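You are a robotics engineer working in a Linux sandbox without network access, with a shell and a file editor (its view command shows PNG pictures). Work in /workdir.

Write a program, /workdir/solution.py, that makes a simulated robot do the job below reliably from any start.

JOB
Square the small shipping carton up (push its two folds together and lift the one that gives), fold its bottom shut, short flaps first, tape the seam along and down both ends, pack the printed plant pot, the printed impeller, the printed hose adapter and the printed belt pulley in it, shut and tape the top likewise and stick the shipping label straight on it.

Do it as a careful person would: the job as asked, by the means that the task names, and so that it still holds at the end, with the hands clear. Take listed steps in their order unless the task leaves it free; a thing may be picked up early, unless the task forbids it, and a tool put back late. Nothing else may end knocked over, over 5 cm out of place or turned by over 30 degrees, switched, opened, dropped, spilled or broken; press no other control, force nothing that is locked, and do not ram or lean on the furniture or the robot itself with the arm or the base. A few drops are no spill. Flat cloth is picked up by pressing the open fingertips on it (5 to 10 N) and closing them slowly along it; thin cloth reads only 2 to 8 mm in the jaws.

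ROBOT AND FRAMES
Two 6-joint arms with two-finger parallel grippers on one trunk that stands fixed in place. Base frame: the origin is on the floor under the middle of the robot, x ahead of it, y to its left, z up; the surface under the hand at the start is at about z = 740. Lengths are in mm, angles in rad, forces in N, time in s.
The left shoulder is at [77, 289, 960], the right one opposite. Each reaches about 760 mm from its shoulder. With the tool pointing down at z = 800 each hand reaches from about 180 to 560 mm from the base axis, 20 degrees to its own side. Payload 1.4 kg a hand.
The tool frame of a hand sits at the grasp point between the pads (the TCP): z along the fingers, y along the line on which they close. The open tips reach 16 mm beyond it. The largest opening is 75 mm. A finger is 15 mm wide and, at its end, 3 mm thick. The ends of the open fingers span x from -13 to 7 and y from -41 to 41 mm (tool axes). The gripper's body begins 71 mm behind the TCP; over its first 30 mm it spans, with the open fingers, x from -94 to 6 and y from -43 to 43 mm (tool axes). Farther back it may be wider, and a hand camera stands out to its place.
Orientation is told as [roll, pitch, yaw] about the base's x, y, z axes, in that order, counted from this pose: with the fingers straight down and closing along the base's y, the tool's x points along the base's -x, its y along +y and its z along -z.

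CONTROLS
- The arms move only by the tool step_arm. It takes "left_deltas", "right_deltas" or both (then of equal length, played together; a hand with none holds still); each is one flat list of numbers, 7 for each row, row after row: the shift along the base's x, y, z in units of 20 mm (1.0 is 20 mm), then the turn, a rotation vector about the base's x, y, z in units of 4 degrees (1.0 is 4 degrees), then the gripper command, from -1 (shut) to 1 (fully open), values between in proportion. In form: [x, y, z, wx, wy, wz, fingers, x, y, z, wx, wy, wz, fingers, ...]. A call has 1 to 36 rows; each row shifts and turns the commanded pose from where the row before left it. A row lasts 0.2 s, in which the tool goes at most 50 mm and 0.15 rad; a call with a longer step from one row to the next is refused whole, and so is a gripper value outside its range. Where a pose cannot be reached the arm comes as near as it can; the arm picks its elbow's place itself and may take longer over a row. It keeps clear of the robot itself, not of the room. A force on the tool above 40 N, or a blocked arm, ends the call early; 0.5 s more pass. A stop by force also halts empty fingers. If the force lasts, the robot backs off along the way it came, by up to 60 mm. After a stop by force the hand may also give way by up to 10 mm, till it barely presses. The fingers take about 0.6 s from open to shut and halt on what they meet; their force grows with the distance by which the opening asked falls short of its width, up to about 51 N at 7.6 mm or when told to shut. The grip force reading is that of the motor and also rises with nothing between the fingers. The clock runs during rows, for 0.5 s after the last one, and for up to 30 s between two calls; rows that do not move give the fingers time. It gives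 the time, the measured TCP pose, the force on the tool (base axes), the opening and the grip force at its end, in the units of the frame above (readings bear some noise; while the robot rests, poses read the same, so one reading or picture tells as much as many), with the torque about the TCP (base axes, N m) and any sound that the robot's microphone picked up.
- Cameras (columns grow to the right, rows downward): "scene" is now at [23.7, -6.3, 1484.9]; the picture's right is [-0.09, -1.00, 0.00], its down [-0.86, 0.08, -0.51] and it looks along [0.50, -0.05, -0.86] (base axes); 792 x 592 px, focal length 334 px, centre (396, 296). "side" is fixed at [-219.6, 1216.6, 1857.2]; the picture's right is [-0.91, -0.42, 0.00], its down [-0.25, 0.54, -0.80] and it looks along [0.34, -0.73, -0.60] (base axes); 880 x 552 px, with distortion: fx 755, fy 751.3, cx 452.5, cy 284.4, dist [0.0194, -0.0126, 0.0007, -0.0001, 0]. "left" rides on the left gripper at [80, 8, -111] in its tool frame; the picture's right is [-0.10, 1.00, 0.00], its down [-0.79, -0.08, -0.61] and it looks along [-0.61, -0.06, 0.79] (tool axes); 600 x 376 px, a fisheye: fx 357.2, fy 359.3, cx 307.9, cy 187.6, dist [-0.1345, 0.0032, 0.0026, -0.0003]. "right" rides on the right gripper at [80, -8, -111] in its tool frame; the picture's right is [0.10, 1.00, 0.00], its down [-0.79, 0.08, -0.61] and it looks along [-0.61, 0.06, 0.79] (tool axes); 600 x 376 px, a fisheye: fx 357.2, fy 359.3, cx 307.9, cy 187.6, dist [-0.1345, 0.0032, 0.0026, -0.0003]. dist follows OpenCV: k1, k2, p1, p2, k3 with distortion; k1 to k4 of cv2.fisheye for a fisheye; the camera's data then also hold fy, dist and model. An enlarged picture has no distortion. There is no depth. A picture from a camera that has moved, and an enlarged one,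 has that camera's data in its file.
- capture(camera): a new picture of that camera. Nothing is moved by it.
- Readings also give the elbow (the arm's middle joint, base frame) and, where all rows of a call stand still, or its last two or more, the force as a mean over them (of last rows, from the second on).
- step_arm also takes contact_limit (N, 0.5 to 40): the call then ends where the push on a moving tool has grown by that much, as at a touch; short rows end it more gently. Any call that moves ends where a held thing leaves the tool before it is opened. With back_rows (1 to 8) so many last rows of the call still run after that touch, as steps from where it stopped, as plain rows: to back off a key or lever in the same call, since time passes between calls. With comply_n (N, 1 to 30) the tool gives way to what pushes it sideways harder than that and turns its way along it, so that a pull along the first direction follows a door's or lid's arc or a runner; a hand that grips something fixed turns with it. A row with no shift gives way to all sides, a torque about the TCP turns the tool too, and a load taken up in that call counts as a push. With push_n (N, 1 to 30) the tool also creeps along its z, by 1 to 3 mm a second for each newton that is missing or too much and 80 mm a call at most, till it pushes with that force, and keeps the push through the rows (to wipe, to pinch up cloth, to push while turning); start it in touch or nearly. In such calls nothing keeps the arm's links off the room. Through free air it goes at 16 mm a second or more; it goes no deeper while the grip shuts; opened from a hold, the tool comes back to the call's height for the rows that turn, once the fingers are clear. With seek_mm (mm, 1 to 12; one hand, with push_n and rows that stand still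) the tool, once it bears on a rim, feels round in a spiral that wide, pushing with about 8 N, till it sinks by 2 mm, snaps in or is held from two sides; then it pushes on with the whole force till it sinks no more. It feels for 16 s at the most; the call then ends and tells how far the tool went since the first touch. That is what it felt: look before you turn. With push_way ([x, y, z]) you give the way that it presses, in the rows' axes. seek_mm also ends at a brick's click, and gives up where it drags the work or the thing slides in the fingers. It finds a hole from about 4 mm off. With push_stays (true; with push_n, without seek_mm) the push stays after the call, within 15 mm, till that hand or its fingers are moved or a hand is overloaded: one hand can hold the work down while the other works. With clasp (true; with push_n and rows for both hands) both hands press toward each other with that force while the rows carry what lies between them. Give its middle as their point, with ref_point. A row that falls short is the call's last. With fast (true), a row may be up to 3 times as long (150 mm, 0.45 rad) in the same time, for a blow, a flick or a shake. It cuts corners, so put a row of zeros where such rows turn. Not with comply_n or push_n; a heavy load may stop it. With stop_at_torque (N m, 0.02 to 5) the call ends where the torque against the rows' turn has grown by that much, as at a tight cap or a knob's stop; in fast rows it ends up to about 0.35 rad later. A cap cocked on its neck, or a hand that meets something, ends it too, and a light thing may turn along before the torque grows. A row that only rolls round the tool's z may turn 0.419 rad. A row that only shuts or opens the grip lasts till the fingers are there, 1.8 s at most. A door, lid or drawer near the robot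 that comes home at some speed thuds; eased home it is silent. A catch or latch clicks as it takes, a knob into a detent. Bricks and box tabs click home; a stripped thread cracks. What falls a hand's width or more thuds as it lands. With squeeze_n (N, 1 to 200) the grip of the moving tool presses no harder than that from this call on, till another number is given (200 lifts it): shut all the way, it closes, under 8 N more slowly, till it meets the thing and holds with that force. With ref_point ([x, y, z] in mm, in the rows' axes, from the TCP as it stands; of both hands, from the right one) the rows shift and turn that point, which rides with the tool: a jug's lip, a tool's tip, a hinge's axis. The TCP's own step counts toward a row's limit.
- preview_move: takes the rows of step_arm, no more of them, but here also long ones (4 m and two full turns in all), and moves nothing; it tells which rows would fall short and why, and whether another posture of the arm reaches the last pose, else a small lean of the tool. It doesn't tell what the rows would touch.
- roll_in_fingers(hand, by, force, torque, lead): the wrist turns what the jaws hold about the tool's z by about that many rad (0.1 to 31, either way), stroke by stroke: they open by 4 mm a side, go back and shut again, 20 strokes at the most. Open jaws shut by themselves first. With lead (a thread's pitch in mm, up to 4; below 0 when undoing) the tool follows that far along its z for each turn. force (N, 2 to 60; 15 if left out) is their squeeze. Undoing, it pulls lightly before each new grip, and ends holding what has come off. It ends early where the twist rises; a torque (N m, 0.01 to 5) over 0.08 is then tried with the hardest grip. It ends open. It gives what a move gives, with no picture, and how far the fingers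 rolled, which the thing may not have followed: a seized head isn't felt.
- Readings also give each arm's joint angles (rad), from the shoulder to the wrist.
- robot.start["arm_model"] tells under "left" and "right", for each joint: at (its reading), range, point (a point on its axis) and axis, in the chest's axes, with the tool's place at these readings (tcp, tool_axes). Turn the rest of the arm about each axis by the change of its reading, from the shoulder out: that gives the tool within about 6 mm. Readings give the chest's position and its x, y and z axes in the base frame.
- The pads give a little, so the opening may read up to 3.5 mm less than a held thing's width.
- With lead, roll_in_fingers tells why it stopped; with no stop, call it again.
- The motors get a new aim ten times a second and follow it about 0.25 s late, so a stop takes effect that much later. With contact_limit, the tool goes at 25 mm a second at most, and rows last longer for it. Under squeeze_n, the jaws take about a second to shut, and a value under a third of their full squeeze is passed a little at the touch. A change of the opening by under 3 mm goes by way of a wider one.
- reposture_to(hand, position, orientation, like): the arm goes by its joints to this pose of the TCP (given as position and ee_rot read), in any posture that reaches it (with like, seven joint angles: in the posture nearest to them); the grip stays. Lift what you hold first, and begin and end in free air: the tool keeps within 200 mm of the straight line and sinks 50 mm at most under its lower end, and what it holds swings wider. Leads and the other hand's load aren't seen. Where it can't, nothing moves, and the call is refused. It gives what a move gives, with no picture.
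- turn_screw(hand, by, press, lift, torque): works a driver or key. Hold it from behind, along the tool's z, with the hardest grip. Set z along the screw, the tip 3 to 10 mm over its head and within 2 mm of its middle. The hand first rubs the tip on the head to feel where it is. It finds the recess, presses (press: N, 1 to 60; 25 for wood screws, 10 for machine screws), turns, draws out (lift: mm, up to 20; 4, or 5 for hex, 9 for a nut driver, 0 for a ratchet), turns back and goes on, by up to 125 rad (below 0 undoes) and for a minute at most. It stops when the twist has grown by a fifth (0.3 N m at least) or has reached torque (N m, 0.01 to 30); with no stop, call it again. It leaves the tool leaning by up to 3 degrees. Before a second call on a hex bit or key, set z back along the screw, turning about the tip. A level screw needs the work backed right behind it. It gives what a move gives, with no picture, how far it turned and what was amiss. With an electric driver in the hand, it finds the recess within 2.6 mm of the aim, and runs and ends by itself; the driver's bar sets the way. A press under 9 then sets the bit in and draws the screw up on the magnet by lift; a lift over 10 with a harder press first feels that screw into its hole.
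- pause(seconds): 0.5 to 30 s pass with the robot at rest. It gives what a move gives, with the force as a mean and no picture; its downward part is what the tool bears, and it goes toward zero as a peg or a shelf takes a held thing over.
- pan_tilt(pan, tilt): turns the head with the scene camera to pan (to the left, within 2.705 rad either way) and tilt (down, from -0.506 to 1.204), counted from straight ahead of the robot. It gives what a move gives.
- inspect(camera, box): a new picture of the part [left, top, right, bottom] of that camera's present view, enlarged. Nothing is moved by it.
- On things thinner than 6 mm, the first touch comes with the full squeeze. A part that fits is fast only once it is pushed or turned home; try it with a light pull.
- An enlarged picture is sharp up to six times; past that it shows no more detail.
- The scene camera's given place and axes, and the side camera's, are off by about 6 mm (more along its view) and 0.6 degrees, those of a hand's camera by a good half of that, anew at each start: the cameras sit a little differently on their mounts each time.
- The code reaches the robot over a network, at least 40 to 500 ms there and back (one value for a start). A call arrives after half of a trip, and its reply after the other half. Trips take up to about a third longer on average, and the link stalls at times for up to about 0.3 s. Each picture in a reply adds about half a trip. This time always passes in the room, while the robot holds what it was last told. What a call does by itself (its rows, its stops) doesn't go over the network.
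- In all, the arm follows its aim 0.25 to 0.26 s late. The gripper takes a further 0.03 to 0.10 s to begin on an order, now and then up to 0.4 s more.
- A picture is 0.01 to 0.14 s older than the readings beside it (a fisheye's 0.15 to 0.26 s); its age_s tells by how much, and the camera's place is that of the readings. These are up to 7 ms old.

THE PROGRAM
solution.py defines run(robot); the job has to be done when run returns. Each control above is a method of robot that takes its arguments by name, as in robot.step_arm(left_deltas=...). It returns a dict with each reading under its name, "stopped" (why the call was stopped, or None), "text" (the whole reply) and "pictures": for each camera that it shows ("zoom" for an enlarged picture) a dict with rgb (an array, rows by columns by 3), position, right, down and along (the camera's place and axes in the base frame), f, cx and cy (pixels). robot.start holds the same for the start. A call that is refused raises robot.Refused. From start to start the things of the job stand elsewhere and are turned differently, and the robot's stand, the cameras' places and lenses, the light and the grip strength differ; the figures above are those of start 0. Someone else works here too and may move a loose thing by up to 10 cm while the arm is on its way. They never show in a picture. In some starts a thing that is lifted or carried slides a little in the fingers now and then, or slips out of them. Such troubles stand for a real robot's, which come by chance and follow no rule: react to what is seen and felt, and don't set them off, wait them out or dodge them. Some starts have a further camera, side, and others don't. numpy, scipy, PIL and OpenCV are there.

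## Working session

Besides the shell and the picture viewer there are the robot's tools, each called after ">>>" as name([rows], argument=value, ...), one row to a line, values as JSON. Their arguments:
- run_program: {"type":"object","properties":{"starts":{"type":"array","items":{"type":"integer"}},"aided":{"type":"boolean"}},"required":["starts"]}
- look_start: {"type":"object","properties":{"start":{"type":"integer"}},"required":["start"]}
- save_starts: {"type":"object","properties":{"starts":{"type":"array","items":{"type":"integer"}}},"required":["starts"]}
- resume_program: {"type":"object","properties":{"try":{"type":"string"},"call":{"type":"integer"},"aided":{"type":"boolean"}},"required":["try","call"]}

Start 0 reads:
time_s: 0.0
left_position: [316.7, 111.6, 982.7]
left_ee_rot: [0.003, -0.004, 0.002]
left_wrist_force: [0.4, -0.5, -0.2]
left_torque: [-0.03, 0.0, -0.01]
left_gripper_width: 75.0
left_finger_force: 0.1
left_joint angles: [0.562, 0.318, 0.0, 1.443, 1.379, 1.576, 0.562]
left_elbow: [146.9, 245.1, 1211.0]
right_position: [304.2, -137.1, 955.1]
right_ee_rot: [0.0, 0.005, 0.0]
right_wrist_force: [-0.1, -0.5, -0.3]
right_torque: [0.02, 0.03, -0.02]
right_gripper_width: 75.0
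right_finger_force: 0.1
right_joint angles: [0.513, 0.232, 0.0, 1.665, 1.25, 1.567, 0.513]
right_elbow: [129.9, -259.9, 1217.1]
chest position: [0.1, -0.1, 959.9]
chest axes: [[1.0, 0.0, 0.0], [0.0, 1.0, 0.0], [0.0, 0.0, 1.0]]
head pan, tilt: [-0.091, 1.042]
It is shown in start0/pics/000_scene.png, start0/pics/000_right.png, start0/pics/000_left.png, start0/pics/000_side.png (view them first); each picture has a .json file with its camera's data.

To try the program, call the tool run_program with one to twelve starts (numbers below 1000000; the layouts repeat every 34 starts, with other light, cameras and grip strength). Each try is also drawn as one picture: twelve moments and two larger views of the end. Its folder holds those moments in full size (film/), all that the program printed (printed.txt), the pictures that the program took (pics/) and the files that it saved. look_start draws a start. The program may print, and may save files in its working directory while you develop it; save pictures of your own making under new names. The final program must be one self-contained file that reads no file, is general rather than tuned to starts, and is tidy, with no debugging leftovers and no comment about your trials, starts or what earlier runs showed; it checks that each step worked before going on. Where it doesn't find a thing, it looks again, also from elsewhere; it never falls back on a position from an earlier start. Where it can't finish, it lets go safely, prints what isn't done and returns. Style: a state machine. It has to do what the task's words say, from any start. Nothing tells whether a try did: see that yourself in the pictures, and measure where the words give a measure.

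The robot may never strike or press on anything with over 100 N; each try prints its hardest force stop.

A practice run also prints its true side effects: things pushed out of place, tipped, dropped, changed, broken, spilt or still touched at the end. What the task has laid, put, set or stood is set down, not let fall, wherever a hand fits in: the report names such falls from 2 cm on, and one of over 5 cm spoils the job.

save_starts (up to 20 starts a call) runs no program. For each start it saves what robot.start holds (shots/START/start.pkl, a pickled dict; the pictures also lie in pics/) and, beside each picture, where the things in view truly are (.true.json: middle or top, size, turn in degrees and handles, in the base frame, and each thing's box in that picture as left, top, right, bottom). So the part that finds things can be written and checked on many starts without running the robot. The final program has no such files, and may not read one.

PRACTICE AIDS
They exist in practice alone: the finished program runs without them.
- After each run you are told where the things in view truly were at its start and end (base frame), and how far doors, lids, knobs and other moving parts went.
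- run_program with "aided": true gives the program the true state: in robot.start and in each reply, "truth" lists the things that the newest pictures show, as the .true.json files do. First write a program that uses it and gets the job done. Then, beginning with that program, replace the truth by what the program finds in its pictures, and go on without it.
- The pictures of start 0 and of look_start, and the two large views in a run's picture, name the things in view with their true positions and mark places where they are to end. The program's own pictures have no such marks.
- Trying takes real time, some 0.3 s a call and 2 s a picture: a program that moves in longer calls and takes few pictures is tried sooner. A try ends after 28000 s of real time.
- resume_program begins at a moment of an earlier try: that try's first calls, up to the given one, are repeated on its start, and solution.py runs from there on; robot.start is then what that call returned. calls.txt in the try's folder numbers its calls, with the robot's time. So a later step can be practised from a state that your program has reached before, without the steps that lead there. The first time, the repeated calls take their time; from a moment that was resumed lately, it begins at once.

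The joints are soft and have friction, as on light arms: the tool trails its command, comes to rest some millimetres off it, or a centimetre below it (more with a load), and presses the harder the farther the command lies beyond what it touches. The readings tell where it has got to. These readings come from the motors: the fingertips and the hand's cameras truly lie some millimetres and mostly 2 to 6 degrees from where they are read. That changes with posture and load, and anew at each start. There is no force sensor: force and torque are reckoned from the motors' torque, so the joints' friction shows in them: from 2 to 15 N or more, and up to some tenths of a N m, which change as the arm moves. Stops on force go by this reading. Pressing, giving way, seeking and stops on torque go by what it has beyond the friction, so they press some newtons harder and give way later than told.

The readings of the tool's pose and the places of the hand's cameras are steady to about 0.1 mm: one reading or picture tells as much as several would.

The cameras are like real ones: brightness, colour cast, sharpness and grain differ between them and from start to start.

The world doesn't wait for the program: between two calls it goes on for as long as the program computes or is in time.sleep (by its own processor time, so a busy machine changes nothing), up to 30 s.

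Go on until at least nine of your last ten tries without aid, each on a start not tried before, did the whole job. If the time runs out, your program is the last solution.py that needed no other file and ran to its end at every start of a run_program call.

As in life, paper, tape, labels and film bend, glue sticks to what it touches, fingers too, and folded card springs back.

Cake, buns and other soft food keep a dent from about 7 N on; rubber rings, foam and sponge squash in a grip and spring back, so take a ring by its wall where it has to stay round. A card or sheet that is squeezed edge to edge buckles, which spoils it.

```bash
cd /workdir; ls -laR . | head -60; nproc; free -g; python3 -V; python3 -c "import numpy, scipy, cv2, PIL; print(numpy.__version__, scipy.__version__, cv2.__version__, PIL.__version__)"; pip list 2>/dev/null
```

```text
.:
total 16
drwxr-xr-x  4 agent agent 4096 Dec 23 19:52 .
drwxr-xr-x 22 root  root  4096 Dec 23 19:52 ..
drwxr-xr-x  2 agent agent 4096 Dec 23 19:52 pics
drwxr-xr-x  3 agent agent 4096 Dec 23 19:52 start0

./pics:
total 8
drwxr-xr-x 2 agent agent 4096 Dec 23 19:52 .
drwxr-xr-x 4 agent agent 4096 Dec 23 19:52 ..

./start0:
total 12
drwxr-xr-x 3 agent agent 4096 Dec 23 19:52 .
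drwxr-xr-x 4 agent agent 4096 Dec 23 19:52 ..
drwxr-xr-x 2 agent agent 4096 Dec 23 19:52 pics

./start0/pics:
total 1836
drwxr-xr-x 2 agent agent   4096 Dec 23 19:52 .
drwxr-xr-x 3 agent agent   4096 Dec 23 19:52 ..
-rw-r--r-- 1 agent agent    272 Jan  1  1970 000_left.json
-rw-r--r-- 1 agent agent 306889 Jan  1  1970 000_left.png
-rw-r--r-- 1 agent agent    274 Jan  1  1970 000_right.json
-rw-r--r-- 1 agent agent 293412 Jan  1  1970 000_right.png
-rw-r--r-- 1 agent agent    193 Jan  1  1970 000_scene.json
-rw-r--r-- 1 agent agent 647080 Jan  1  1970 000_scene.png
-rw-r--r-- 1 agent agent    277 Jan  1  1970 000_side.json
-rw-r--r-- 1 agent agent 602728 Jan  1  1970 000_side.png
2
               total        used        free      shared  buff/cache   available
Mem:               3           0           3           0           0           3
Swap:              0           0           0
Python 3.13.15
2.3.5 1.16.1 4.12.0 12.3.0
```

View /workdir/start0/pics/000_scene.png

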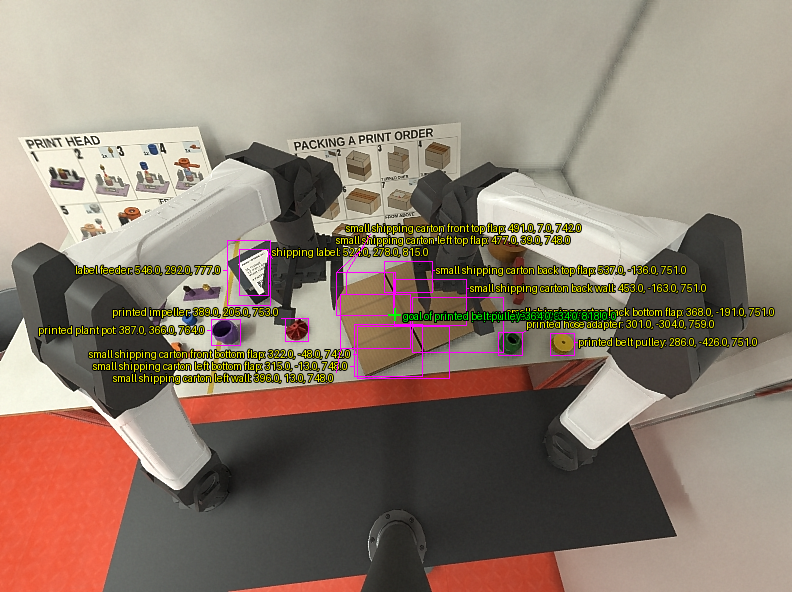

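View /workdir/start0/pics/000_right.png

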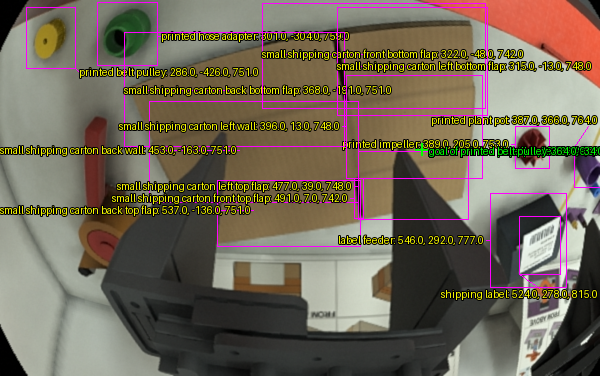

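View /workdir/start0/pics/000_left.png

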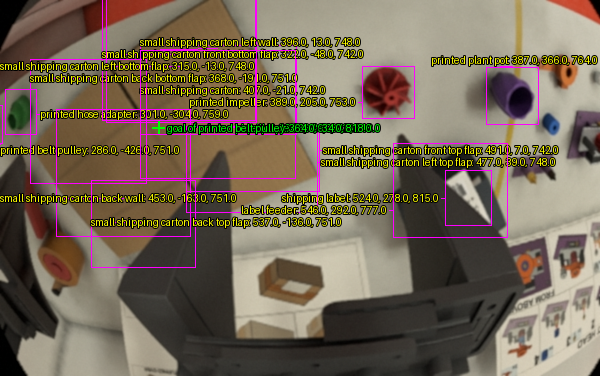

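View /workdir/start0/pics/000_side.png

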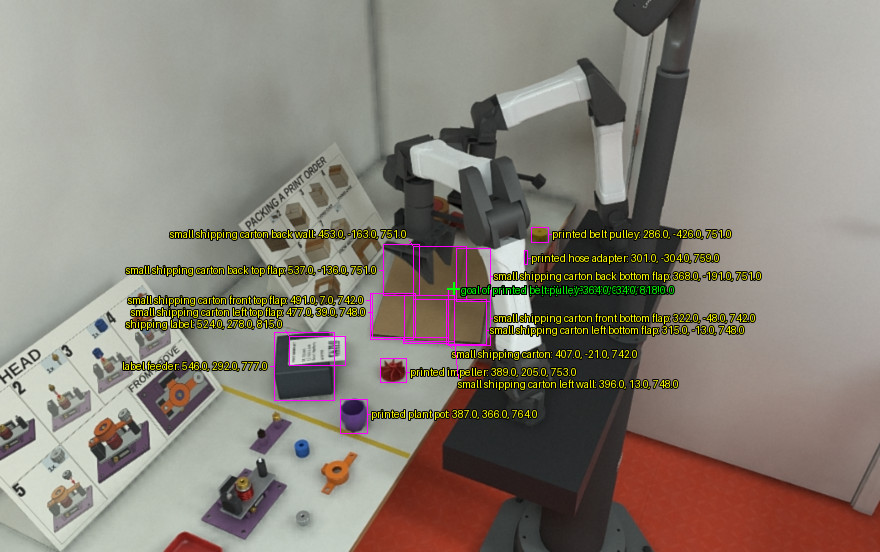

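>>> save_starts(starts=[0,1,2,3,4,5,6,7,8,9,10,11,12,13,14,15,16,17,18,19])

```text
shots/0: start.pkl, pics/000_scene.true.json, pics/000_right.true.json, pics/000_left.true.json, pics/000_side.true.json
shots/1: start.pkl, pics/000_scene.true.json, pics/000_right.true.json, pics/000_left.true.json, pics/000_side.true.json
shots/2: start.pkl, pics/000_scene.true.json, pics/000_right.true.json, pics/000_left.true.json, pics/000_side.true.json
shots/3: start.pkl, pics/000_scene.true.json, pics/000_right.true.json, pics/000_left.true.json, pics/000_side.true.json
shots/4: start.pkl, pics/000_scene.true.json, pics/000_right.true.json, pics/000_left.true.json, pics/000_side.true.json
shots/5: start.pkl, pics/000_scene.true.json, pics/000_right.true.json, pics/000_left.true.json, pics/000_side.true.json
shots/6: start.pkl, pics/000_scene.true.json, pics/000_right.true.json, pics/000_left.true.json, pics/000_side.true.json
shots/7: start.pkl, pics/000_scene.true.json, pics/000_right.true.json, pics/000_left.true.json, pics/000_side.true.json
shots/8: start.pkl, pics/000_scene.true.json, pics/000_right.true.json, pics/000_left.true.json, pics/000_side.true.json
shots/9: start.pkl, pics/000_scene.true.json, pics/000_right.true.json, pics/000_left.true.json, pics/000_side.true.json
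shots/10: start.pkl, pics/000_scene.true.json, pics/000_right.true.json, pics/000_left.true.json, pics/000_side.true.json
shots/11: start.pkl, pics/000_scene.true.json, pics/000_right.true.json, pics/000_left.true.json, pics/000_side.true.json
shots/12: start.pkl, pics/000_scene.true.json, pics/000_right.true.json, pics/000_left.true.json, pics/000_side.true.json
shots/13: start.pkl, pics/000_scene.true.json, pics/000_right.true.json, pics/000_left.true.json, pics/000_side.true.json
shots/14: start.pkl, pics/000_scene.true.json, pics/000_right.true.json, pics/000_left.true.json, pics/000_side.true.json
shots/15: start.pkl, pics/000_scene.true.json, pics/000_right.true.json, pics/000_left.true.json, pics/000_side.true.json
shots/16: start.pkl, pics/000_scene.true.json, pics/000_right.true.json, pics/000_left.true.json, pics/000_side.true.json
shots/17: start.pkl, pics/000_scene.true.json, pics/000_right.true.json, pics/000_left.true.json, pics/000_side.true.json
shots/18: start.pkl, pics/000_scene.true.json, pics/000_right.true.json, pics/000_left.true.json, pics/000_side.true.json
shots/19: start.pkl, pics/000_scene.true.json, pics/000_right.true.json, pics/000_left.true.json, pics/000_side.true.json
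```

```bash
cd /workdir; ls shots shots/0 shots/0/pics; cat shots/0/pics/*scene.true.json; cat shots/0/pics/*scene.json
```

```text
shots:
0
1
10
11
12
13
14
15
16
17
18
19
2
3
4
5
6
7
8
9

shots/0:
pics
start.pkl

shots/0/pics:
000_left.json
000_left.png
000_left.true.json
000_right.json
000_right.png
000_right.true.json
000_scene.json
000_scene.png
000_scene.true.json
000_side.json
000_side.png
000_side.true.json
{"time_s": 0.0, "things": [{"name": "small shipping carton", "centre": [407.0, -21.0, 742.0], "size": [220.0, 101.0, 4.0], "yaw": -72.0, "tilt": 0, "foot_top_z": [740.0, 743.0]}, {"name": "printed plant pot", "centre": [387.0, 366.0, 764.0], "size": [52.0, 52.0, 48.0], "yaw": 66.0, "tilt": 0, "foot_top_z": [740.0, 788.0], "box": [211, 319, 240, 345]}, {"name": "small shipping carton inside", "top": [364.0, -34.0, 818.0], "size": [208.0, 138.0], "yaw": -72.0}, {"name": "printed impeller", "centre": [389.0, 205.0, 753.0], "size": [54.0, 54.0, 26.0], "yaw": 149.0, "tilt": 0, "foot_top_z": [740.0, 766.0], "box": [285, 318, 308, 341]}, {"name": "printed hose adapter", "centre": [301.0, -304.0, 759.0], "size": [50.0, 50.0, 38.0], "yaw": -127.0, "tilt": 0, "foot_top_z": [740.0, 778.0], "box": [498, 332, 522, 355]}, {"name": "printed belt pulley", "centre": [286.0, -426.0, 751.0], "size": [46.0, 46.0, 22.0], "yaw": -105.0, "tilt": 0, "foot_top_z": [740.0, 762.0], "box": [550, 333, 574, 355]}, {"name": "shipping label", "centre": [524.0, 278.0, 815.0], "size": [76.0, 114.0, 0.0], "yaw": -57.0, "tilt": 0, "foot_top_z": [814.0, 816.0], "box": [239, 249, 268, 295]}, {"name": "small shipping carton back bottom flap", "centre": [368.0, -191.0, 751.0], "handles": [[351.0, -234.0, 751.0]], "moves": "turns", "axis": [0.31, -0.95, 0.0], "pivot": [405.0, -179.0, 751.0], "now":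 0.0, "shut_open": [90.0, 0.0], "box": [412, 297, 503, 352]}, {"name": "small shipping carton front bottom flap", "centre": [322.0, -48.0, 742.0], "handles": [[283.0, -23.0, 742.0]], "moves": "turns", "axis": [-0.31, 0.95, 0.0], "pivot": [359.0, -36.0, 742.0], "now": 0.0, "shut_open": [90.0, 0.0], "box": [357, 326, 449, 378]}, {"name": "small shipping carton left bottom flap", "centre": [315.0, -13.0, 748.0], "handles": [[294.0, -45.0, 749.0]], "moves": "turns", "axis": [0.31, -0.95, 0.03], "pivot": [352.0, -2.0, 748.0], "now": 0.0, "shut_open": [90.0, 0.0], "box": [354, 324, 422, 376]}, {"name": "small shipping carton back wall", "centre": [453.0, -163.0, 751.0], "moves": "turns", "axis": [-0.95, -0.31, 0.0], "pivot": [486.0, -268.0, 749.0], "now": 178.0, "shut_open": [90.0, 0.0], "box": [394, 279, 466, 325]}, {"name": "small shipping carton left wall", "centre": [396.0, 13.0, 748.0], "moves": "turns", "axis": [-0.95, -0.31, 0.0], "pivot": [419.0, -59.0, 749.0], "now": 2.0, "shut_open": [90.0, 0.0], "box": [340, 294, 410, 348]}, {"name": "small shipping carton left top flap", "centre": [477.0, 39.0, 748.0], "handles": [[505.0, 48.0, 748.0]], "moves": "turns", "axis": [-0.31, 0.95, -0.03], "pivot": [441.0, 27.0, 748.0], "now": 0.0, "shut_open": [90.0, 0.0], "box": [336, 272, 393, 315]}, {"name": "small shipping carton back top flap", "centre": [537.0, -136.0, 751.0], "handles": [[566.0, -127.0, 751.0]], "moves": "turns", "axis": [-0.31, 0.95, 0.0], "pivot": [501.0, -148.0, 751.0], "now": 0.0, "shut_open": [90.0, 0.0], "box": [384, 261, 432, 292]}, {"name": "small shipping carton front top flap", "centre": [491.0, 7.0, 742.0], "handles": [[520.0, 16.0, 742.0]], "moves": "turns", "axis": [0.31, -0.95, 0.0], "pivot": [455.0, -5.0, 742.0], "now": 0.0, "shut_open": [90.0, 0.0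], "box": [346, 272, 395, 294]}, {"name": "label feeder", "centre": [546.0, 292.0, 777.0], "size": [120.0, 118.0, 75.0], "yaw": -57.0, "tilt": 0, "foot_top_z": [740.0, 815.0], "box": [227, 240, 270, 305]}]}{"position": [23.7, -6.3, 1484.9], "right": [-0.0904, -0.9959, 0.0], "down": [-0.8595, 0.078, -0.5052], "along": [0.5031, -0.0456, -0.863], "f": 334.1, "cx": 396.0, "cy": 296.0, "age_s": 0.027}
```

```bash
cd /workdir; python3 -c "
import pickle, json, numpy as np
d=pickle.load(open('shots/0/start.pkl','rb'))
for k,v in d.items():
    if k=='pictures':
        for c,p in v.items():
            print(c,{a:(b.shape if a=='rgb' else b) for a,b in p.items()})
    else: print(k,':',v)
"
python3 -c "
import json,glob
for s in range(20):
    seen={}
    for f in sorted(glob.glob(f'/workdir/shots/{s}/pics/*.true.json')):
        for t in json.load(open(f))['things']: seen.setdefault(t['name'],t)
    print('---',s, len(glob.glob(f'/workdir/shots/{s}/pics/*.true.json')))
    for n,t in seen.items():
        if 'flap' in n or 'wall' in n: continue
        print('  ',n,t.get('centre',t.get('top')),t.get('size'),t.get('yaw'))
"
```

```text
stopped : None
text : time_s: 0.0
left_position: [316.7, 111.6, 982.7]
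left_ee_rot: [0.003, -0.004, 0.002]
left_wrist_force: [0.4, -0.5, -0.2]
left_torque: [-0.03, 0.0, -0.01]
left_gripper_width: 75.0
left_finger_force: 0.1
left_joint angles: [0.562, 0.318, 0.0, 1.443, 1.379, 1.576, 0.562]
left_elbow: [146.9, 245.1, 1211.0]
right_position: [304.2, -137.1, 955.1]
right_ee_rot: [0.0, 0.005, 0.0]
right_wrist_force: [-0.1, -0.5, -0.3]
right_torque: [0.02, 0.03, -0.02]
right_gripper_width: 75.0
right_finger_force: 0.1
right_joint angles: [0.513, 0.232, 0.0, 1.665, 1.25, 1.567, 0.513]
right_elbow: [129.9, -259.9, 1217.1]
chest position: [0.1, -0.1, 959.9]
chest axes: [[1.0, 0.0, 0.0], [0.0, 1.0, 0.0], [0.0, 0.0, 1.0]]
head pan, tilt: [-0.091, 1.042]
time_s : 0.0
left_position : [316.7, 111.6, 982.7]
left_ee_rot : [0.003, -0.004, 0.002]
left_wrist_force : [0.4, -0.5, -0.2]
left_torque : [-0.03, 0.0, -0.01]
left_gripper_width : 75.0
left_finger_force : 0.1
left_joint angles : [0.562, 0.318, 0.0, 1.443, 1.379, 1.576, 0.562]
left_elbow : [146.9, 245.1, 1211.0]
right_position : [304.2, -137.1, 955.1]
right_ee_rot : [0.0, 0.005, 0.0]
right_wrist_force : [-0.1, -0.5, -0.3]
right_torque : [0.02, 0.03, -0.02]
right_gripper_width : 75.0
right_finger_force : 0.1
right_joint angles : [0.513, 0.232, 0.0, 1.665, 1.25, 1.567, 0.513]
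right_elbow : [129.9, -259.9, 1217.1]
chest position : [0.1, -0.1, 959.9]
chest axes : [[1.0, 0.0, 0.0], [0.0, 1.0, 0.0], [0.0, 0.0, 1.0]]
head pan, tilt : [-0.091, 1.042]
scene {'position': array([  23.7,   -6.3, 1484.9]), 'right': array([-0.0904, -0.9959,  0.    ]), 'down': array([-0.8595,  0.078 , -0.5052]), 'along': array([ 0.5031, -0.0456, -0.863 ]), 'f': 334.1, 'cx': 396.0, 'cy': 296.0, 'age_s': 0.027, 'rgb': (592, 792, 3)}
right {'position': array([ 224.4, -144.6, 1065.9]), 'right': array([-9.770e-02,  9.952e-01,  9.000e-04]), 'down': array([0.7899, 0.0771, 0.6083]), 'along': array([ 0.6053,  0.0601, -0.7937]), 'f': 357.2, 'cx': 307.9, 'cy': 187.6, 'fy': 359.3, 'dist': array([-0.1345,  0.0032,  0.0026, -0.0003]), 'model': 'fisheye', 'age_s': 0.221, 'rgb': (376, 600, 3)}
left {'position': array([ 236.2,  118.7, 1094.1]), 'right': array([0.0953, 0.9955, 0.0035]), 'down': array([ 0.7847, -0.0773,  0.615 ]), 'along': array([ 0.6125, -0.0559, -0.7884]), 'f': 357.2, 'cx': 307.9, 'cy': 187.6, 'fy': 359.3, 'dist': array([-0.1345,  0.0032,  0.0026, -0.0003]), 'model': 'fisheye', 'age_s': 0.24, 'rgb': (376, 600, 3)}
side {'position': array([-219.6, 1216.6, 1857.2]), 'right': array([-0.9058, -0.4236,  0.    ]), 'down': array([-0.2529,  0.5408, -0.8022]), 'along': array([ 0.3398, -0.7267, -0.597 ]), 'f': 755.0, 'cx': 452.5, 'cy': 284.4, 'fy': 751.3, 'dist': array([ 0.0194, -0.0126,  0.0007, -0.0001,  0.    ]), 'model': 'radial', 'age_s': 0.068, 'rgb': (552, 880, 3)}
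arm_model : {'left': {'at': [0.5613, 0.31748, 0.0, 1.44391, 1.37864, 1.57516, 0.56269], 'range': [[-2.58309, 3.01942], [-1.53589, 2.05949], [0.0, 0.0], [0.03491, 3.05433], [-1.53589, 1.53589], [0.03491, 3.10669], [-2.05949, 2.05949]], 'point': [[60.0, 300.0, -40.9], [76.9, 289.3, 0.0], [76.9, 289.3, 0.0], [146.7, 245.5, 250.8], [360.0, 111.3, 263.3], [393.5, 90.3, 189.4], [360.2, 111.4, 154.0]], 'axis': [[0.0, 0.0, -1.0], [0.5323, 0.8465, 0.0], [0.0, 0.0, 0.0], [0.5323, 0.8465, 0.0], [0.5323, 0.8465, 0.0], [0.8465, -0.5323, 0.0015], [-0.0036, -0.0029, 1.0]], 'slides': [False, False, False, False, False, False, False], 'tcp': [316.7, 111.7, 22.8], 'tool_axes': [[-1.0, -0.0013, -0.0036], [-0.0013, 1.0, 0.0029], [0.0036, 0.0029, -1.0]]}, 'right': {'at': [0.51278, 0.23213, 0.0, 1.66487, 1.24896, 1.56818, 0.51365], 'range': [[-2.58309, 3.01942], [-1.53589, 2.05949], [0.0, 0.0], [0.03491, 3.05433], [-1.53589, 1.53589], [0.03491, 3.10669], [-2.05949, 2.05949]], 'point': [[60.0, -300.0, -40.9], [77.4, -290.2, 0.0], [77.4, -290.2, 0.0], [130.3, -260.4, 256.9], [349.3, -137.1, 235.2], [383.5, -117.9, 161.1], [348.9, -137.3, 125.9]], 'axis': [[0.0, 0.0, 1.0], [-0.4906, 0.8714, 0.0], [0.0, 0.0, 0.0], [-0.4906, 0.8714, 0.0], [-0.4906, 0.8714, 0.0], [-0.8714, -0.4906, 0.0044], [-0.0052, 0.0002, -1.0]], 'slides': [False, False, False, False, False, False, False], 'tcp': [304.2, -137.2, -4.8], 'tool_axes': [[-1.0, 0.0008, 0.0052], [0.0008, 1.0, 0.0002], [-0.0052, 0.0002, -1.0]]}}
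--- 0 4
   small shipping carton [407.0, -21.0, 742.0] [220.0, 101.0, 4.0] -72.0
   printed plant pot [387.0, 366.0, 764.0] [52.0, 52.0, 48.0] 66.0
   small shipping carton inside [364.0, -34.0, 818.0] [208.0, 138.0] -72.0
   printed impeller [389.0, 205.0, 753.0] [54.0, 54.0, 26.0] 149.0
   printed hose adapter [301.0, -304.0, 759.0] [50.0, 50.0, 38.0] -127.0
   printed belt pulley [286.0, -426.0, 751.0] [46.0, 46.0, 22.0] -105.0
   shipping label [524.0, 278.0, 815.0] [76.0, 114.0, 0.0] -57.0
   label feeder [546.0, 292.0, 777.0] [120.0, 118.0, 75.0] -57.0
--- 1 4
   small shipping carton [350.0, 69.0, 742.0] [220.0, 101.0, 4.0] -3.0
   printed plant pot [328.0, 434.0, 764.0] [52.0, 52.0, 48.0] -4.0
   small shipping carton inside [347.0, 25.0, 818.0] [208.0, 138.0] -3.0
   printed impeller [262.0, 307.0, 753.0] [54.0, 54.0, 26.0] 165.0
   printed hose adapter [394.0, -203.0, 759.0] [50.0, 50.0, 38.0] -132.0
   printed belt pulley [313.0, -378.0, 751.0] [46.0, 46.0, 22.0] 34.0
   shipping label [364.0, 294.0, 815.0] [76.0, 114.0, 0.0] -72.0
   label feeder [388.0, 302.0, 777.0] [120.0, 118.0, 75.0] -72.0
--- 2 4
   small shipping carton [454.0, 68.0, 742.0] [220.0, 101.0, 4.0] -83.0
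   printed plant pot [372.0, 417.0, 764.0] [52.0, 52.0, 48.0] 140.0
   small shipping carton inside [410.0, 63.0, 818.0] [208.0, 138.0] -83.0
   printed impeller [326.0, 281.0, 753.0] [54.0, 54.0, 26.0] 72.0
   printed hose adapter [308.0, -216.0, 759.0] [50.0, 50.0, 38.0] -133.0
   printed belt pulley [347.0, -343.0, 751.0] [46.0, 46.0, 22.0] 57.0
   shipping label [501.0, 313.0, 815.0] [76.0, 114.0, 0.0] -60.0
   label feeder [524.0, 326.0, 777.0] [120.0, 118.0, 75.0] -60.0
   new nozzle [520.0, 486.0, 764.0] [15.0, 15.0, 40.0] -90.0
--- 3 4
   small shipping carton [519.0, 15.0, 742.0] [220.0, 101.0, 4.0] -102.0
   printed plant pot [420.0, 312.0, 764.0] [52.0, 52.0, 48.0] 91.0
   small shipping carton inside [476.0, 24.0, 818.0] [208.0, 138.0] -102.0
   printed impeller [529.0, 199.0, 753.0] [54.0, 54.0, 26.0] 3.0
   printed hose adapter [406.0, -279.0, 759.0] [50.0, 50.0, 38.0] 134.0
   printed belt pulley [431.0, -377.0, 751.0] [46.0, 46.0, 22.0] -23.0
   shipping label [636.0, 269.0, 815.0] [76.0, 114.0, 0.0] -54.0
   steel thumb nut [450.0, 600.0, 749.0] [24.0, 24.0, 19.0] -90.0
   cooling duct [455.0, 482.0, 750.0] [101.0, 51.0, 20.0] -90.0
   silicone heater cover [540.0, 470.0, 751.0] [26.0, 26.0, 23.0] -90.0
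--- 4 4
   printed plant pot [419.0, 220.0, 764.0] [52.0, 52.0, 48.0] -177.0
   small shipping carton inside [445.0, 47.0, 818.0] [208.0, 138.0] -114.0
   printed impeller [504.0, 391.0, 753.0] [54.0, 54.0, 26.0] -45.0
   printed hose adapter [356.0, -278.0, 759.0] [50.0, 50.0, 38.0] -85.0
   printed belt pulley [362.0, -364.0, 751.0] [46.0, 46.0, 22.0] 75.0
   shipping label [663.0, 262.0, 815.0] [76.0, 114.0, 0.0] -16.0
   cooling duct [405.0, 482.0, 750.0] [101.0, 51.0, 20.0] -90.0
--- 5 4
   small shipping carton [503.0, -26.0, 742.0] [220.0, 101.0, 4.0] -96.0
   printed plant pot [554.0, 340.0, 764.0] [52.0, 52.0, 48.0] 155.0
   small shipping carton inside [459.0, -21.0, 818.0] [208.0, 138.0] -96.0
   printed impeller [500.0, 142.0, 753.0] [54.0, 54.0, 26.0] 6.0
   printed hose adapter [450.0, -344.0, 759.0] [50.0, 50.0, 38.0] -80.0
   printed belt pulley [471.0, -431.0, 751.0] [46.0, 46.0, 22.0] -177.0
   shipping label [618.0, 170.0, 815.0] [76.0, 114.0, 0.0] -47.0
   cooling duct [455.0, 432.0, 750.0] [101.0, 51.0, 20.0] -90.0
   steel thumb nut [450.0, 550.0, 749.0] [24.0, 24.0, 19.0] -90.0
   silicone heater cover [540.0, 420.0, 751.0] [26.0, 26.0, 23.0] -90.0
--- 6 4
   small shipping carton [401.0, 91.0, 742.0] [220.0, 101.0, 4.0] -95.0
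   printed plant pot [284.0, 305.0, 764.0] [52.0, 52.0, 48.0] -40.0
   small shipping carton inside [356.0, 94.0, 818.0] [208.0, 138.0] -95.0
   printed impeller [260.0, 405.0, 753.0] [54.0, 54.0, 26.0] -136.0
   printed hose adapter [389.0, -214.0, 759.0] [50.0, 50.0, 38.0] 6.0
   printed belt pulley [286.0, -284.0, 751.0] [46.0, 46.0, 22.0] 129.0
   shipping label [550.0, 304.0, 815.0] [76.0, 114.0, 0.0] -46.0
--- 7 4
   small shipping carton [519.0, -298.0, 742.0] [220.0, 101.0, 4.0] -134.0
   printed plant pot [695.0, 33.0, 764.0] [52.0, 52.0, 48.0] 177.0
   small shipping carton inside [487.0, -267.0, 818.0] [208.0, 138.0] -134.0
   printed impeller [581.0, -79.0, 753.0] [54.0, 54.0, 26.0] -160.0
   printed hose adapter [204.0, -374.0, 759.0] [50.0, 50.0, 38.0] -176.0
   printed belt pulley [158.0, -466.0, 751.0] [46.0, 46.0, 22.0] 67.0
   shipping label [765.0, -141.0, 815.0] [76.0, 114.0, 0.0] -66.0
--- 8 4
   small shipping carton [424.0, -26.0, 742.0] [220.0, 101.0, 4.0] -79.0
   printed plant pot [364.0, 359.0, 764.0] [52.0, 52.0, 48.0] -7.0
   small shipping carton inside [380.0, -34.0, 818.0] [208.0, 138.0] -79.0
   printed impeller [611.0, 130.0, 753.0] [54.0, 54.0, 26.0] 91.0
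   printed hose adapter [311.0, -262.0, 759.0] [50.0, 50.0, 38.0] 70.0
   printed belt pulley [319.0, -412.0, 751.0] [46.0, 46.0, 22.0] -21.0
   shipping label [567.0, 278.0, 815.0] [76.0, 114.0, 0.0] -43.0
   cooling duct [355.0, 482.0, 750.0] [101.0, 51.0, 20.0] -90.0
   steel thumb nut [350.0, 600.0, 749.0] [24.0, 24.0, 19.0] -90.0
   silicone heater cover [440.0, 470.0, 751.0] [26.0, 26.0, 23.0] -90.0
   clogged nozzle [520.0, 484.0, 764.0] [15.0, 15.0, 40.0] -90.0
--- 9 4
   small shipping carton [380.0, 35.0, 742.0] [220.0, 101.0, 4.0] -90.0
   printed plant pot [262.0, 386.0, 764.0] [52.0, 52.0, 48.0] -70.0
   small shipping carton inside [335.0, 35.0, 818.0] [208.0, 138.0] -90.0
   printed impeller [272.0, 264.0, 753.0] [54.0, 54.0, 26.0] -128.0
   printed hose adapter [229.0, -287.0, 759.0] [50.0, 50.0, 38.0] 144.0
   printed belt pulley [264.0, -362.0, 751.0] [46.0, 46.0, 22.0] -97.0
   shipping label [492.0, 257.0, 815.0] [76.0, 114.0, 0.0] -45.0
   label feeder [511.0, 276.0, 777.0] [120.0, 118.0, 75.0] -45.0
--- 10 4
   small shipping carton [450.0, -9.0, 742.0] [220.0, 101.0, 4.0] -58.0
   printed plant pot [410.0, 309.0, 764.0] [52.0, 52.0, 48.0] 88.0
   small shipping carton inside [412.0, -32.0, 818.0] [208.0, 138.0] -58.0
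   printed impeller [358.0, 207.0, 753.0] [54.0, 54.0, 26.0] 123.0
   printed hose adapter [365.0, -257.0, 759.0] [50.0, 50.0, 38.0] 107.0
   printed belt pulley [350.0, -423.0, 751.0] [46.0, 46.0, 22.0] 85.0
   shipping label [613.0, 323.0, 815.0] [76.0, 114.0, 0.0] -10.0
   cooling duct [405.0, 532.0, 750.0] [101.0, 51.0, 20.0] -90.0
   steel thumb nut [400.0, 650.0, 749.0] [24.0, 24.0, 19.0] -90.0
   silicone heater cover [490.0, 520.0, 751.0] [26.0, 26.0, 23.0] -90.0
   clogged nozzle [570.0, 534.0, 764.0] [15.0, 15.0, 40.0] -90.0
   new nozzle [570.0, 486.0, 764.0] [15.0, 15.0, 40.0] -90.0
--- 11 4
   small shipping carton [430.0, 35.0, 742.0] [220.0, 101.0, 4.0] -90.0
   printed plant pot [314.0, 305.0, 764.0] [52.0, 52.0, 48.0] 136.0
   small shipping carton inside [385.0, 35.0, 818.0] [208.0, 138.0] -90.0
   printed impeller [428.0, 319.0, 753.0] [54.0, 54.0, 26.0] -107.0
   printed hose adapter [330.0, -281.0, 759.0] [50.0, 50.0, 38.0] -151.0
   printed belt pulley [325.0, -386.0, 751.0] [46.0, 46.0, 22.0] 62.0
   shipping label [542.0, 257.0, 815.0] [76.0, 114.0, 0.0] -45.0
   steel thumb nut [350.0, 600.0, 749.0] [24.0, 24.0, 19.0] -90.0
   cooling duct [355.0, 482.0, 750.0] [101.0, 51.0, 20.0] -90.0
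   silicone heater cover [440.0, 470.0, 751.0] [26.0, 26.0, 23.0] -90.0
--- 12 4
   small shipping carton [447.0, 88.0, 742.0] [220.0, 101.0, 4.0] -88.0
   printed plant pot [481.0, 465.0, 764.0] [52.0, 52.0, 48.0] 58.0
   small shipping carton inside [402.0, 87.0, 818.0] [208.0, 138.0] -88.0
   printed impeller [414.0, 333.0, 753.0] [54.0, 54.0, 26.0] -19.0
   printed hose adapter [433.0, -208.0, 759.0] [50.0, 50.0, 38.0] -24.0
   printed belt pulley [403.0, -368.0, 751.0] [46.0, 46.0, 22.0] -136.0
   shipping label [600.0, 331.0, 815.0] [76.0, 114.0, 0.0] -46.0
   cooling duct [455.0, 582.0, 750.0] [101.0, 51.0, 20.0] -90.0
   steel thumb nut [450.0, 700.0, 749.0] [24.0, 24.0, 19.0] -90.0
   silicone heater cover [540.0, 570.0, 751.0] [26.0, 26.0, 23.0] -90.0
--- 13 4
   small shipping carton [438.0, 21.0, 742.0] [220.0, 101.0, 4.0] -80.0
   printed plant pot [398.0, 216.0, 764.0] [52.0, 52.0, 48.0] 60.0
   small shipping carton inside [394.0, 13.0, 818.0] [208.0, 138.0] -80.0
   printed impeller [641.0, -32.0, 753.0] [54.0, 54.0, 26.0] -125.0
   printed hose adapter [408.0, -299.0, 759.0] [50.0, 50.0, 38.0] -51.0
   printed belt pulley [387.0, -452.0, 751.0] [46.0, 46.0, 22.0] 40.0
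   shipping label [581.0, 215.0, 815.0] [76.0, 114.0, 0.0] -23.0
   cooling duct [405.0, 432.0, 750.0] [101.0, 51.0, 20.0] -90.0
   steel thumb nut [400.0, 550.0, 749.0] [24.0, 24.0, 19.0] -90.0
   silicone heater cover [490.0, 420.0, 751.0] [26.0, 26.0, 23.0] -90.0
--- 14 4
   small shipping carton [505.0, 58.0, 742.0] [220.0, 101.0, 4.0] -78.0
   printed plant pot [425.0, 374.0, 764.0] [52.0, 52.0, 48.0] 14.0
   small shipping carton inside [462.0, 49.0, 818.0] [208.0, 138.0] -78.0
   printed impeller [378.0, 241.0, 753.0] [54.0, 54.0, 26.0] -127.0
   printed hose adapter [444.0, -263.0, 759.0] [50.0, 50.0, 38.0] 175.0
   printed belt pulley [408.0, -430.0, 751.0] [46.0, 46.0, 22.0] 77.0
   shipping label [545.0, 311.0, 815.0] [76.0, 114.0, 0.0] -74.0
   label feeder [570.0, 318.0, 777.0] [120.0, 118.0, 75.0] -74.0
--- 15 4
   small shipping carton [480.0, 85.0, 742.0] [220.0, 101.0, 4.0] -90.0
   printed plant pot [341.0, 229.0, 764.0] [52.0, 52.0, 48.0] 101.0
   small shipping carton inside [435.0, 85.0, 818.0] [208.0, 138.0] -90.0
   printed impeller [431.0, 282.0, 753.0] [54.0, 54.0, 26.0] -127.0
   printed hose adapter [349.0, -258.0, 759.0] [50.0, 50.0, 38.0] -133.0
   printed belt pulley [324.0, -354.0, 751.0] [46.0, 46.0, 22.0] 83.0
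   shipping label [592.0, 307.0, 815.0] [76.0, 114.0, 0.0] -45.0
   label feeder [611.0, 326.0, 777.0] [120.0, 118.0, 75.0] -45.0
--- 16 4
   small shipping carton [515.0, 75.0, 742.0] [220.0, 101.0, 4.0] -101.0
   printed plant pot [428.0, 347.0, 764.0] [52.0, 52.0, 48.0] -81.0
   small shipping carton inside [472.0, 84.0, 818.0] [208.0, 138.0] -101.0
   printed impeller [437.0, 246.0, 753.0] [54.0, 54.0, 26.0] 29.0
   printed hose adapter [360.0, -237.0, 759.0] [50.0, 50.0, 38.0] -86.0
   printed belt pulley [372.0, -363.0, 751.0] [46.0, 46.0, 22.0] -109.0
   shipping label [573.0, 331.0, 815.0] [76.0, 114.0, 0.0] -36.0
   cooling duct [405.0, 532.0, 750.0] [101.0, 51.0, 20.0] -90.0
   steel thumb nut [400.0, 650.0, 749.0] [24.0, 24.0, 19.0] -90.0
   silicone heater cover [490.0, 520.0, 751.0] [26.0, 26.0, 23.0] -90.0
--- 17 4
   printed plant pot [361.0, 273.0, 764.0] [52.0, 52.0, 48.0] 36.0
   small shipping carton inside [432.0, 97.0, 818.0] [208.0, 138.0] -98.0
   printed impeller [660.0, 44.0, 753.0] [54.0, 54.0, 26.0] -171.0
   printed hose adapter [352.0, -256.0, 759.0] [50.0, 50.0, 38.0] 139.0
   printed belt pulley [336.0, -368.0, 751.0] [46.0, 46.0, 22.0] 158.0
   shipping label [598.0, 307.0, 815.0] [76.0, 114.0, 0.0] -72.0
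--- 18 4
   printed plant pot [477.0, 252.0, 764.0] [52.0, 52.0, 48.0] 31.0
   small shipping carton inside [475.0, 79.0, 818.0] [208.0, 138.0] -107.0
   printed impeller [330.0, 293.0, 753.0] [54.0, 54.0, 26.0] 8.0
   printed hose adapter [352.0, -212.0, 759.0] [50.0, 50.0, 38.0] -62.0
   printed belt pulley [385.0, -379.0, 751.0] [46.0, 46.0, 22.0] -9.0
   shipping label [592.0, 307.0, 815.0] [76.0, 114.0, 0.0] -45.0
   label feeder [611.0, 326.0, 777.0] [120.0, 118.0, 75.0] -45.0
--- 19 4
   small shipping carton [484.0, 78.0, 742.0] [220.0, 101.0, 4.0] -124.0
   printed plant pot [427.0, 298.0, 764.0] [52.0, 52.0, 48.0] -72.0
   small shipping carton inside [447.0, 103.0, 818.0] [208.0, 138.0] -124.0
   printed impeller [476.0, 411.0, 753.0] [54.0, 54.0, 26.0] 167.0
   printed hose adapter [337.0, -349.0, 759.0] [50.0, 50.0, 38.0] -131.0
   printed belt pulley [387.0, -463.0, 751.0] [46.0, 46.0, 22.0] -158.0
   shipping label [575.0, 345.0, 815.0] [76.0, 114.0, 0.0] -73.0
   cooling duct [355.0, 532.0, 750.0] [101.0, 51.0, 20.0] -90.0
   steel thumb nut [350.0, 650.0, 749.0] [24.0, 24.0, 19.0] -90.0
   silicone heater cover [440.0, 520.0, 751.0] [26.0, 26.0, 23.0] -90.0
   clogged nozzle [520.0, 534.0, 764.0] [15.0, 15.0, 40.0] -90.0
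   new nozzle [520.0, 486.0, 764.0] [15.0, 15.0, 40.0] -90.0
```

View /workdir/shots/0/pics/000_side.png

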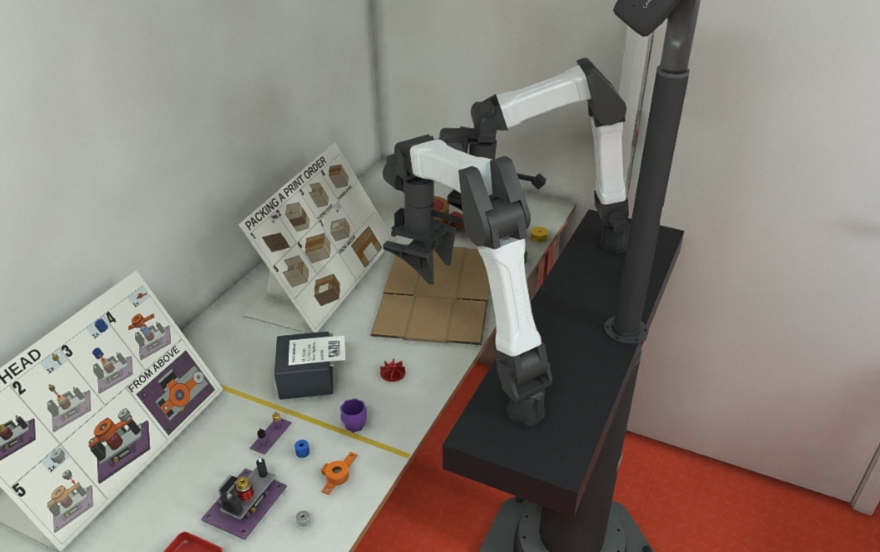

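>>> save_starts(starts=[20,21,22,23,24,25,26,27,28,29,30,31,32,33])

```text
shots/20: start.pkl, pics/000_scene.true.json, pics/000_right.true.json, pics/000_left.true.json, pics/000_side.true.json
shots/21: start.pkl, pics/000_scene.true.json, pics/000_right.true.json, pics/000_left.true.json, pics/000_side.true.json
shots/22: start.pkl, pics/000_scene.true.json, pics/000_right.true.json, pics/000_left.true.json, pics/000_side.true.json
shots/23: start.pkl, pics/000_scene.true.json, pics/000_right.true.json, pics/000_left.true.json, pics/000_side.true.json
shots/24: start.pkl, pics/000_scene.true.json, pics/000_right.true.json, pics/000_left.true.json, pics/000_side.true.json
shots/25: start.pkl, pics/000_scene.true.json, pics/000_right.true.json, pics/000_left.true.json, pics/000_side.true.json
shots/26: start.pkl, pics/000_scene.true.json, pics/000_right.true.json, pics/000_left.true.json, pics/000_side.true.json
shots/27: start.pkl, pics/000_scene.true.json, pics/000_right.true.json, pics/000_left.true.json, pics/000_side.true.json
shots/28: start.pkl, pics/000_scene.true.json, pics/000_right.true.json, pics/000_left.true.json, pics/000_side.true.json
shots/29: start.pkl, pics/000_scene.true.json, pics/000_right.true.json, pics/000_left.true.json, pics/000_side.true.json
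shots/30: start.pkl, pics/000_scene.true.json, pics/000_right.true.json, pics/000_left.true.json, pics/000_side.true.json
shots/31: start.pkl, pics/000_scene.true.json, pics/000_right.true.json, pics/000_left.true.json, pics/000_side.true.json
shots/32: start.pkl, pics/000_scene.true.json, pics/000_right.true.json, pics/000_left.true.json, pics/000_side.true.json
shots/33: start.pkl, pics/000_scene.true.json, pics/000_right.true.json, pics/000_left.true.json, pics/000_side.true.json
```

```bash
cd /workdir; mkdir -p dev view; cat > dev/mont.py <<'E'
import sys, cv2, numpy as np
def montage(files, out, cols=3, crop=None, scale=1.0, labels=None):
    ims=[]
    for i,f in enumerate(files):
        im=cv2.imread(f) if isinstance(f,str) else f
        if crop: im=im[crop[1]:crop[3],crop[0]:crop[2]]
        im=cv2.resize(im,None,fx=scale,fy=scale,interpolation=cv2.INTER_AREA if scale<1 else cv2.INTER_CUBIC)
        t=labels[i] if labels else (f.split('/')[-1] if isinstance(f,str) else str(i))
        cv2.putText(im,str(t),(4,16),cv2.FONT_HERSHEY_SIMPLEX,0.5,(255,0,255),2)
        ims.append(im)
    h=max(i.shape[0] for i in ims); w=max(i.shape[1] for i in ims)
    rows=(len(ims)+cols-1)//cols
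    M=np.zeros((rows*h,cols*w,3),np.uint8)
    for k,im in enumerate(ims):
        M[(k//cols)*h:(k//cols)*h+im.shape[0],(k%cols)*w:(k%cols)*w+im.shape[1]]=im
    cv2.imwrite(out,M)
if __name__=='__main__':
    montage(sys.argv[4:],sys.argv[1],int(sys.argv[2]),scale=float(sys.argv[3]))
E
python3 -c "
import sys; sys.path.insert(0,'dev')
from mont import *
montage([f'shots/{s}/pics/000_scene.png' for s in range(12)],'view/a.png',3,crop=(100,100,700,450),labels=list(range(12)))
"
```

```text
(no output)
```

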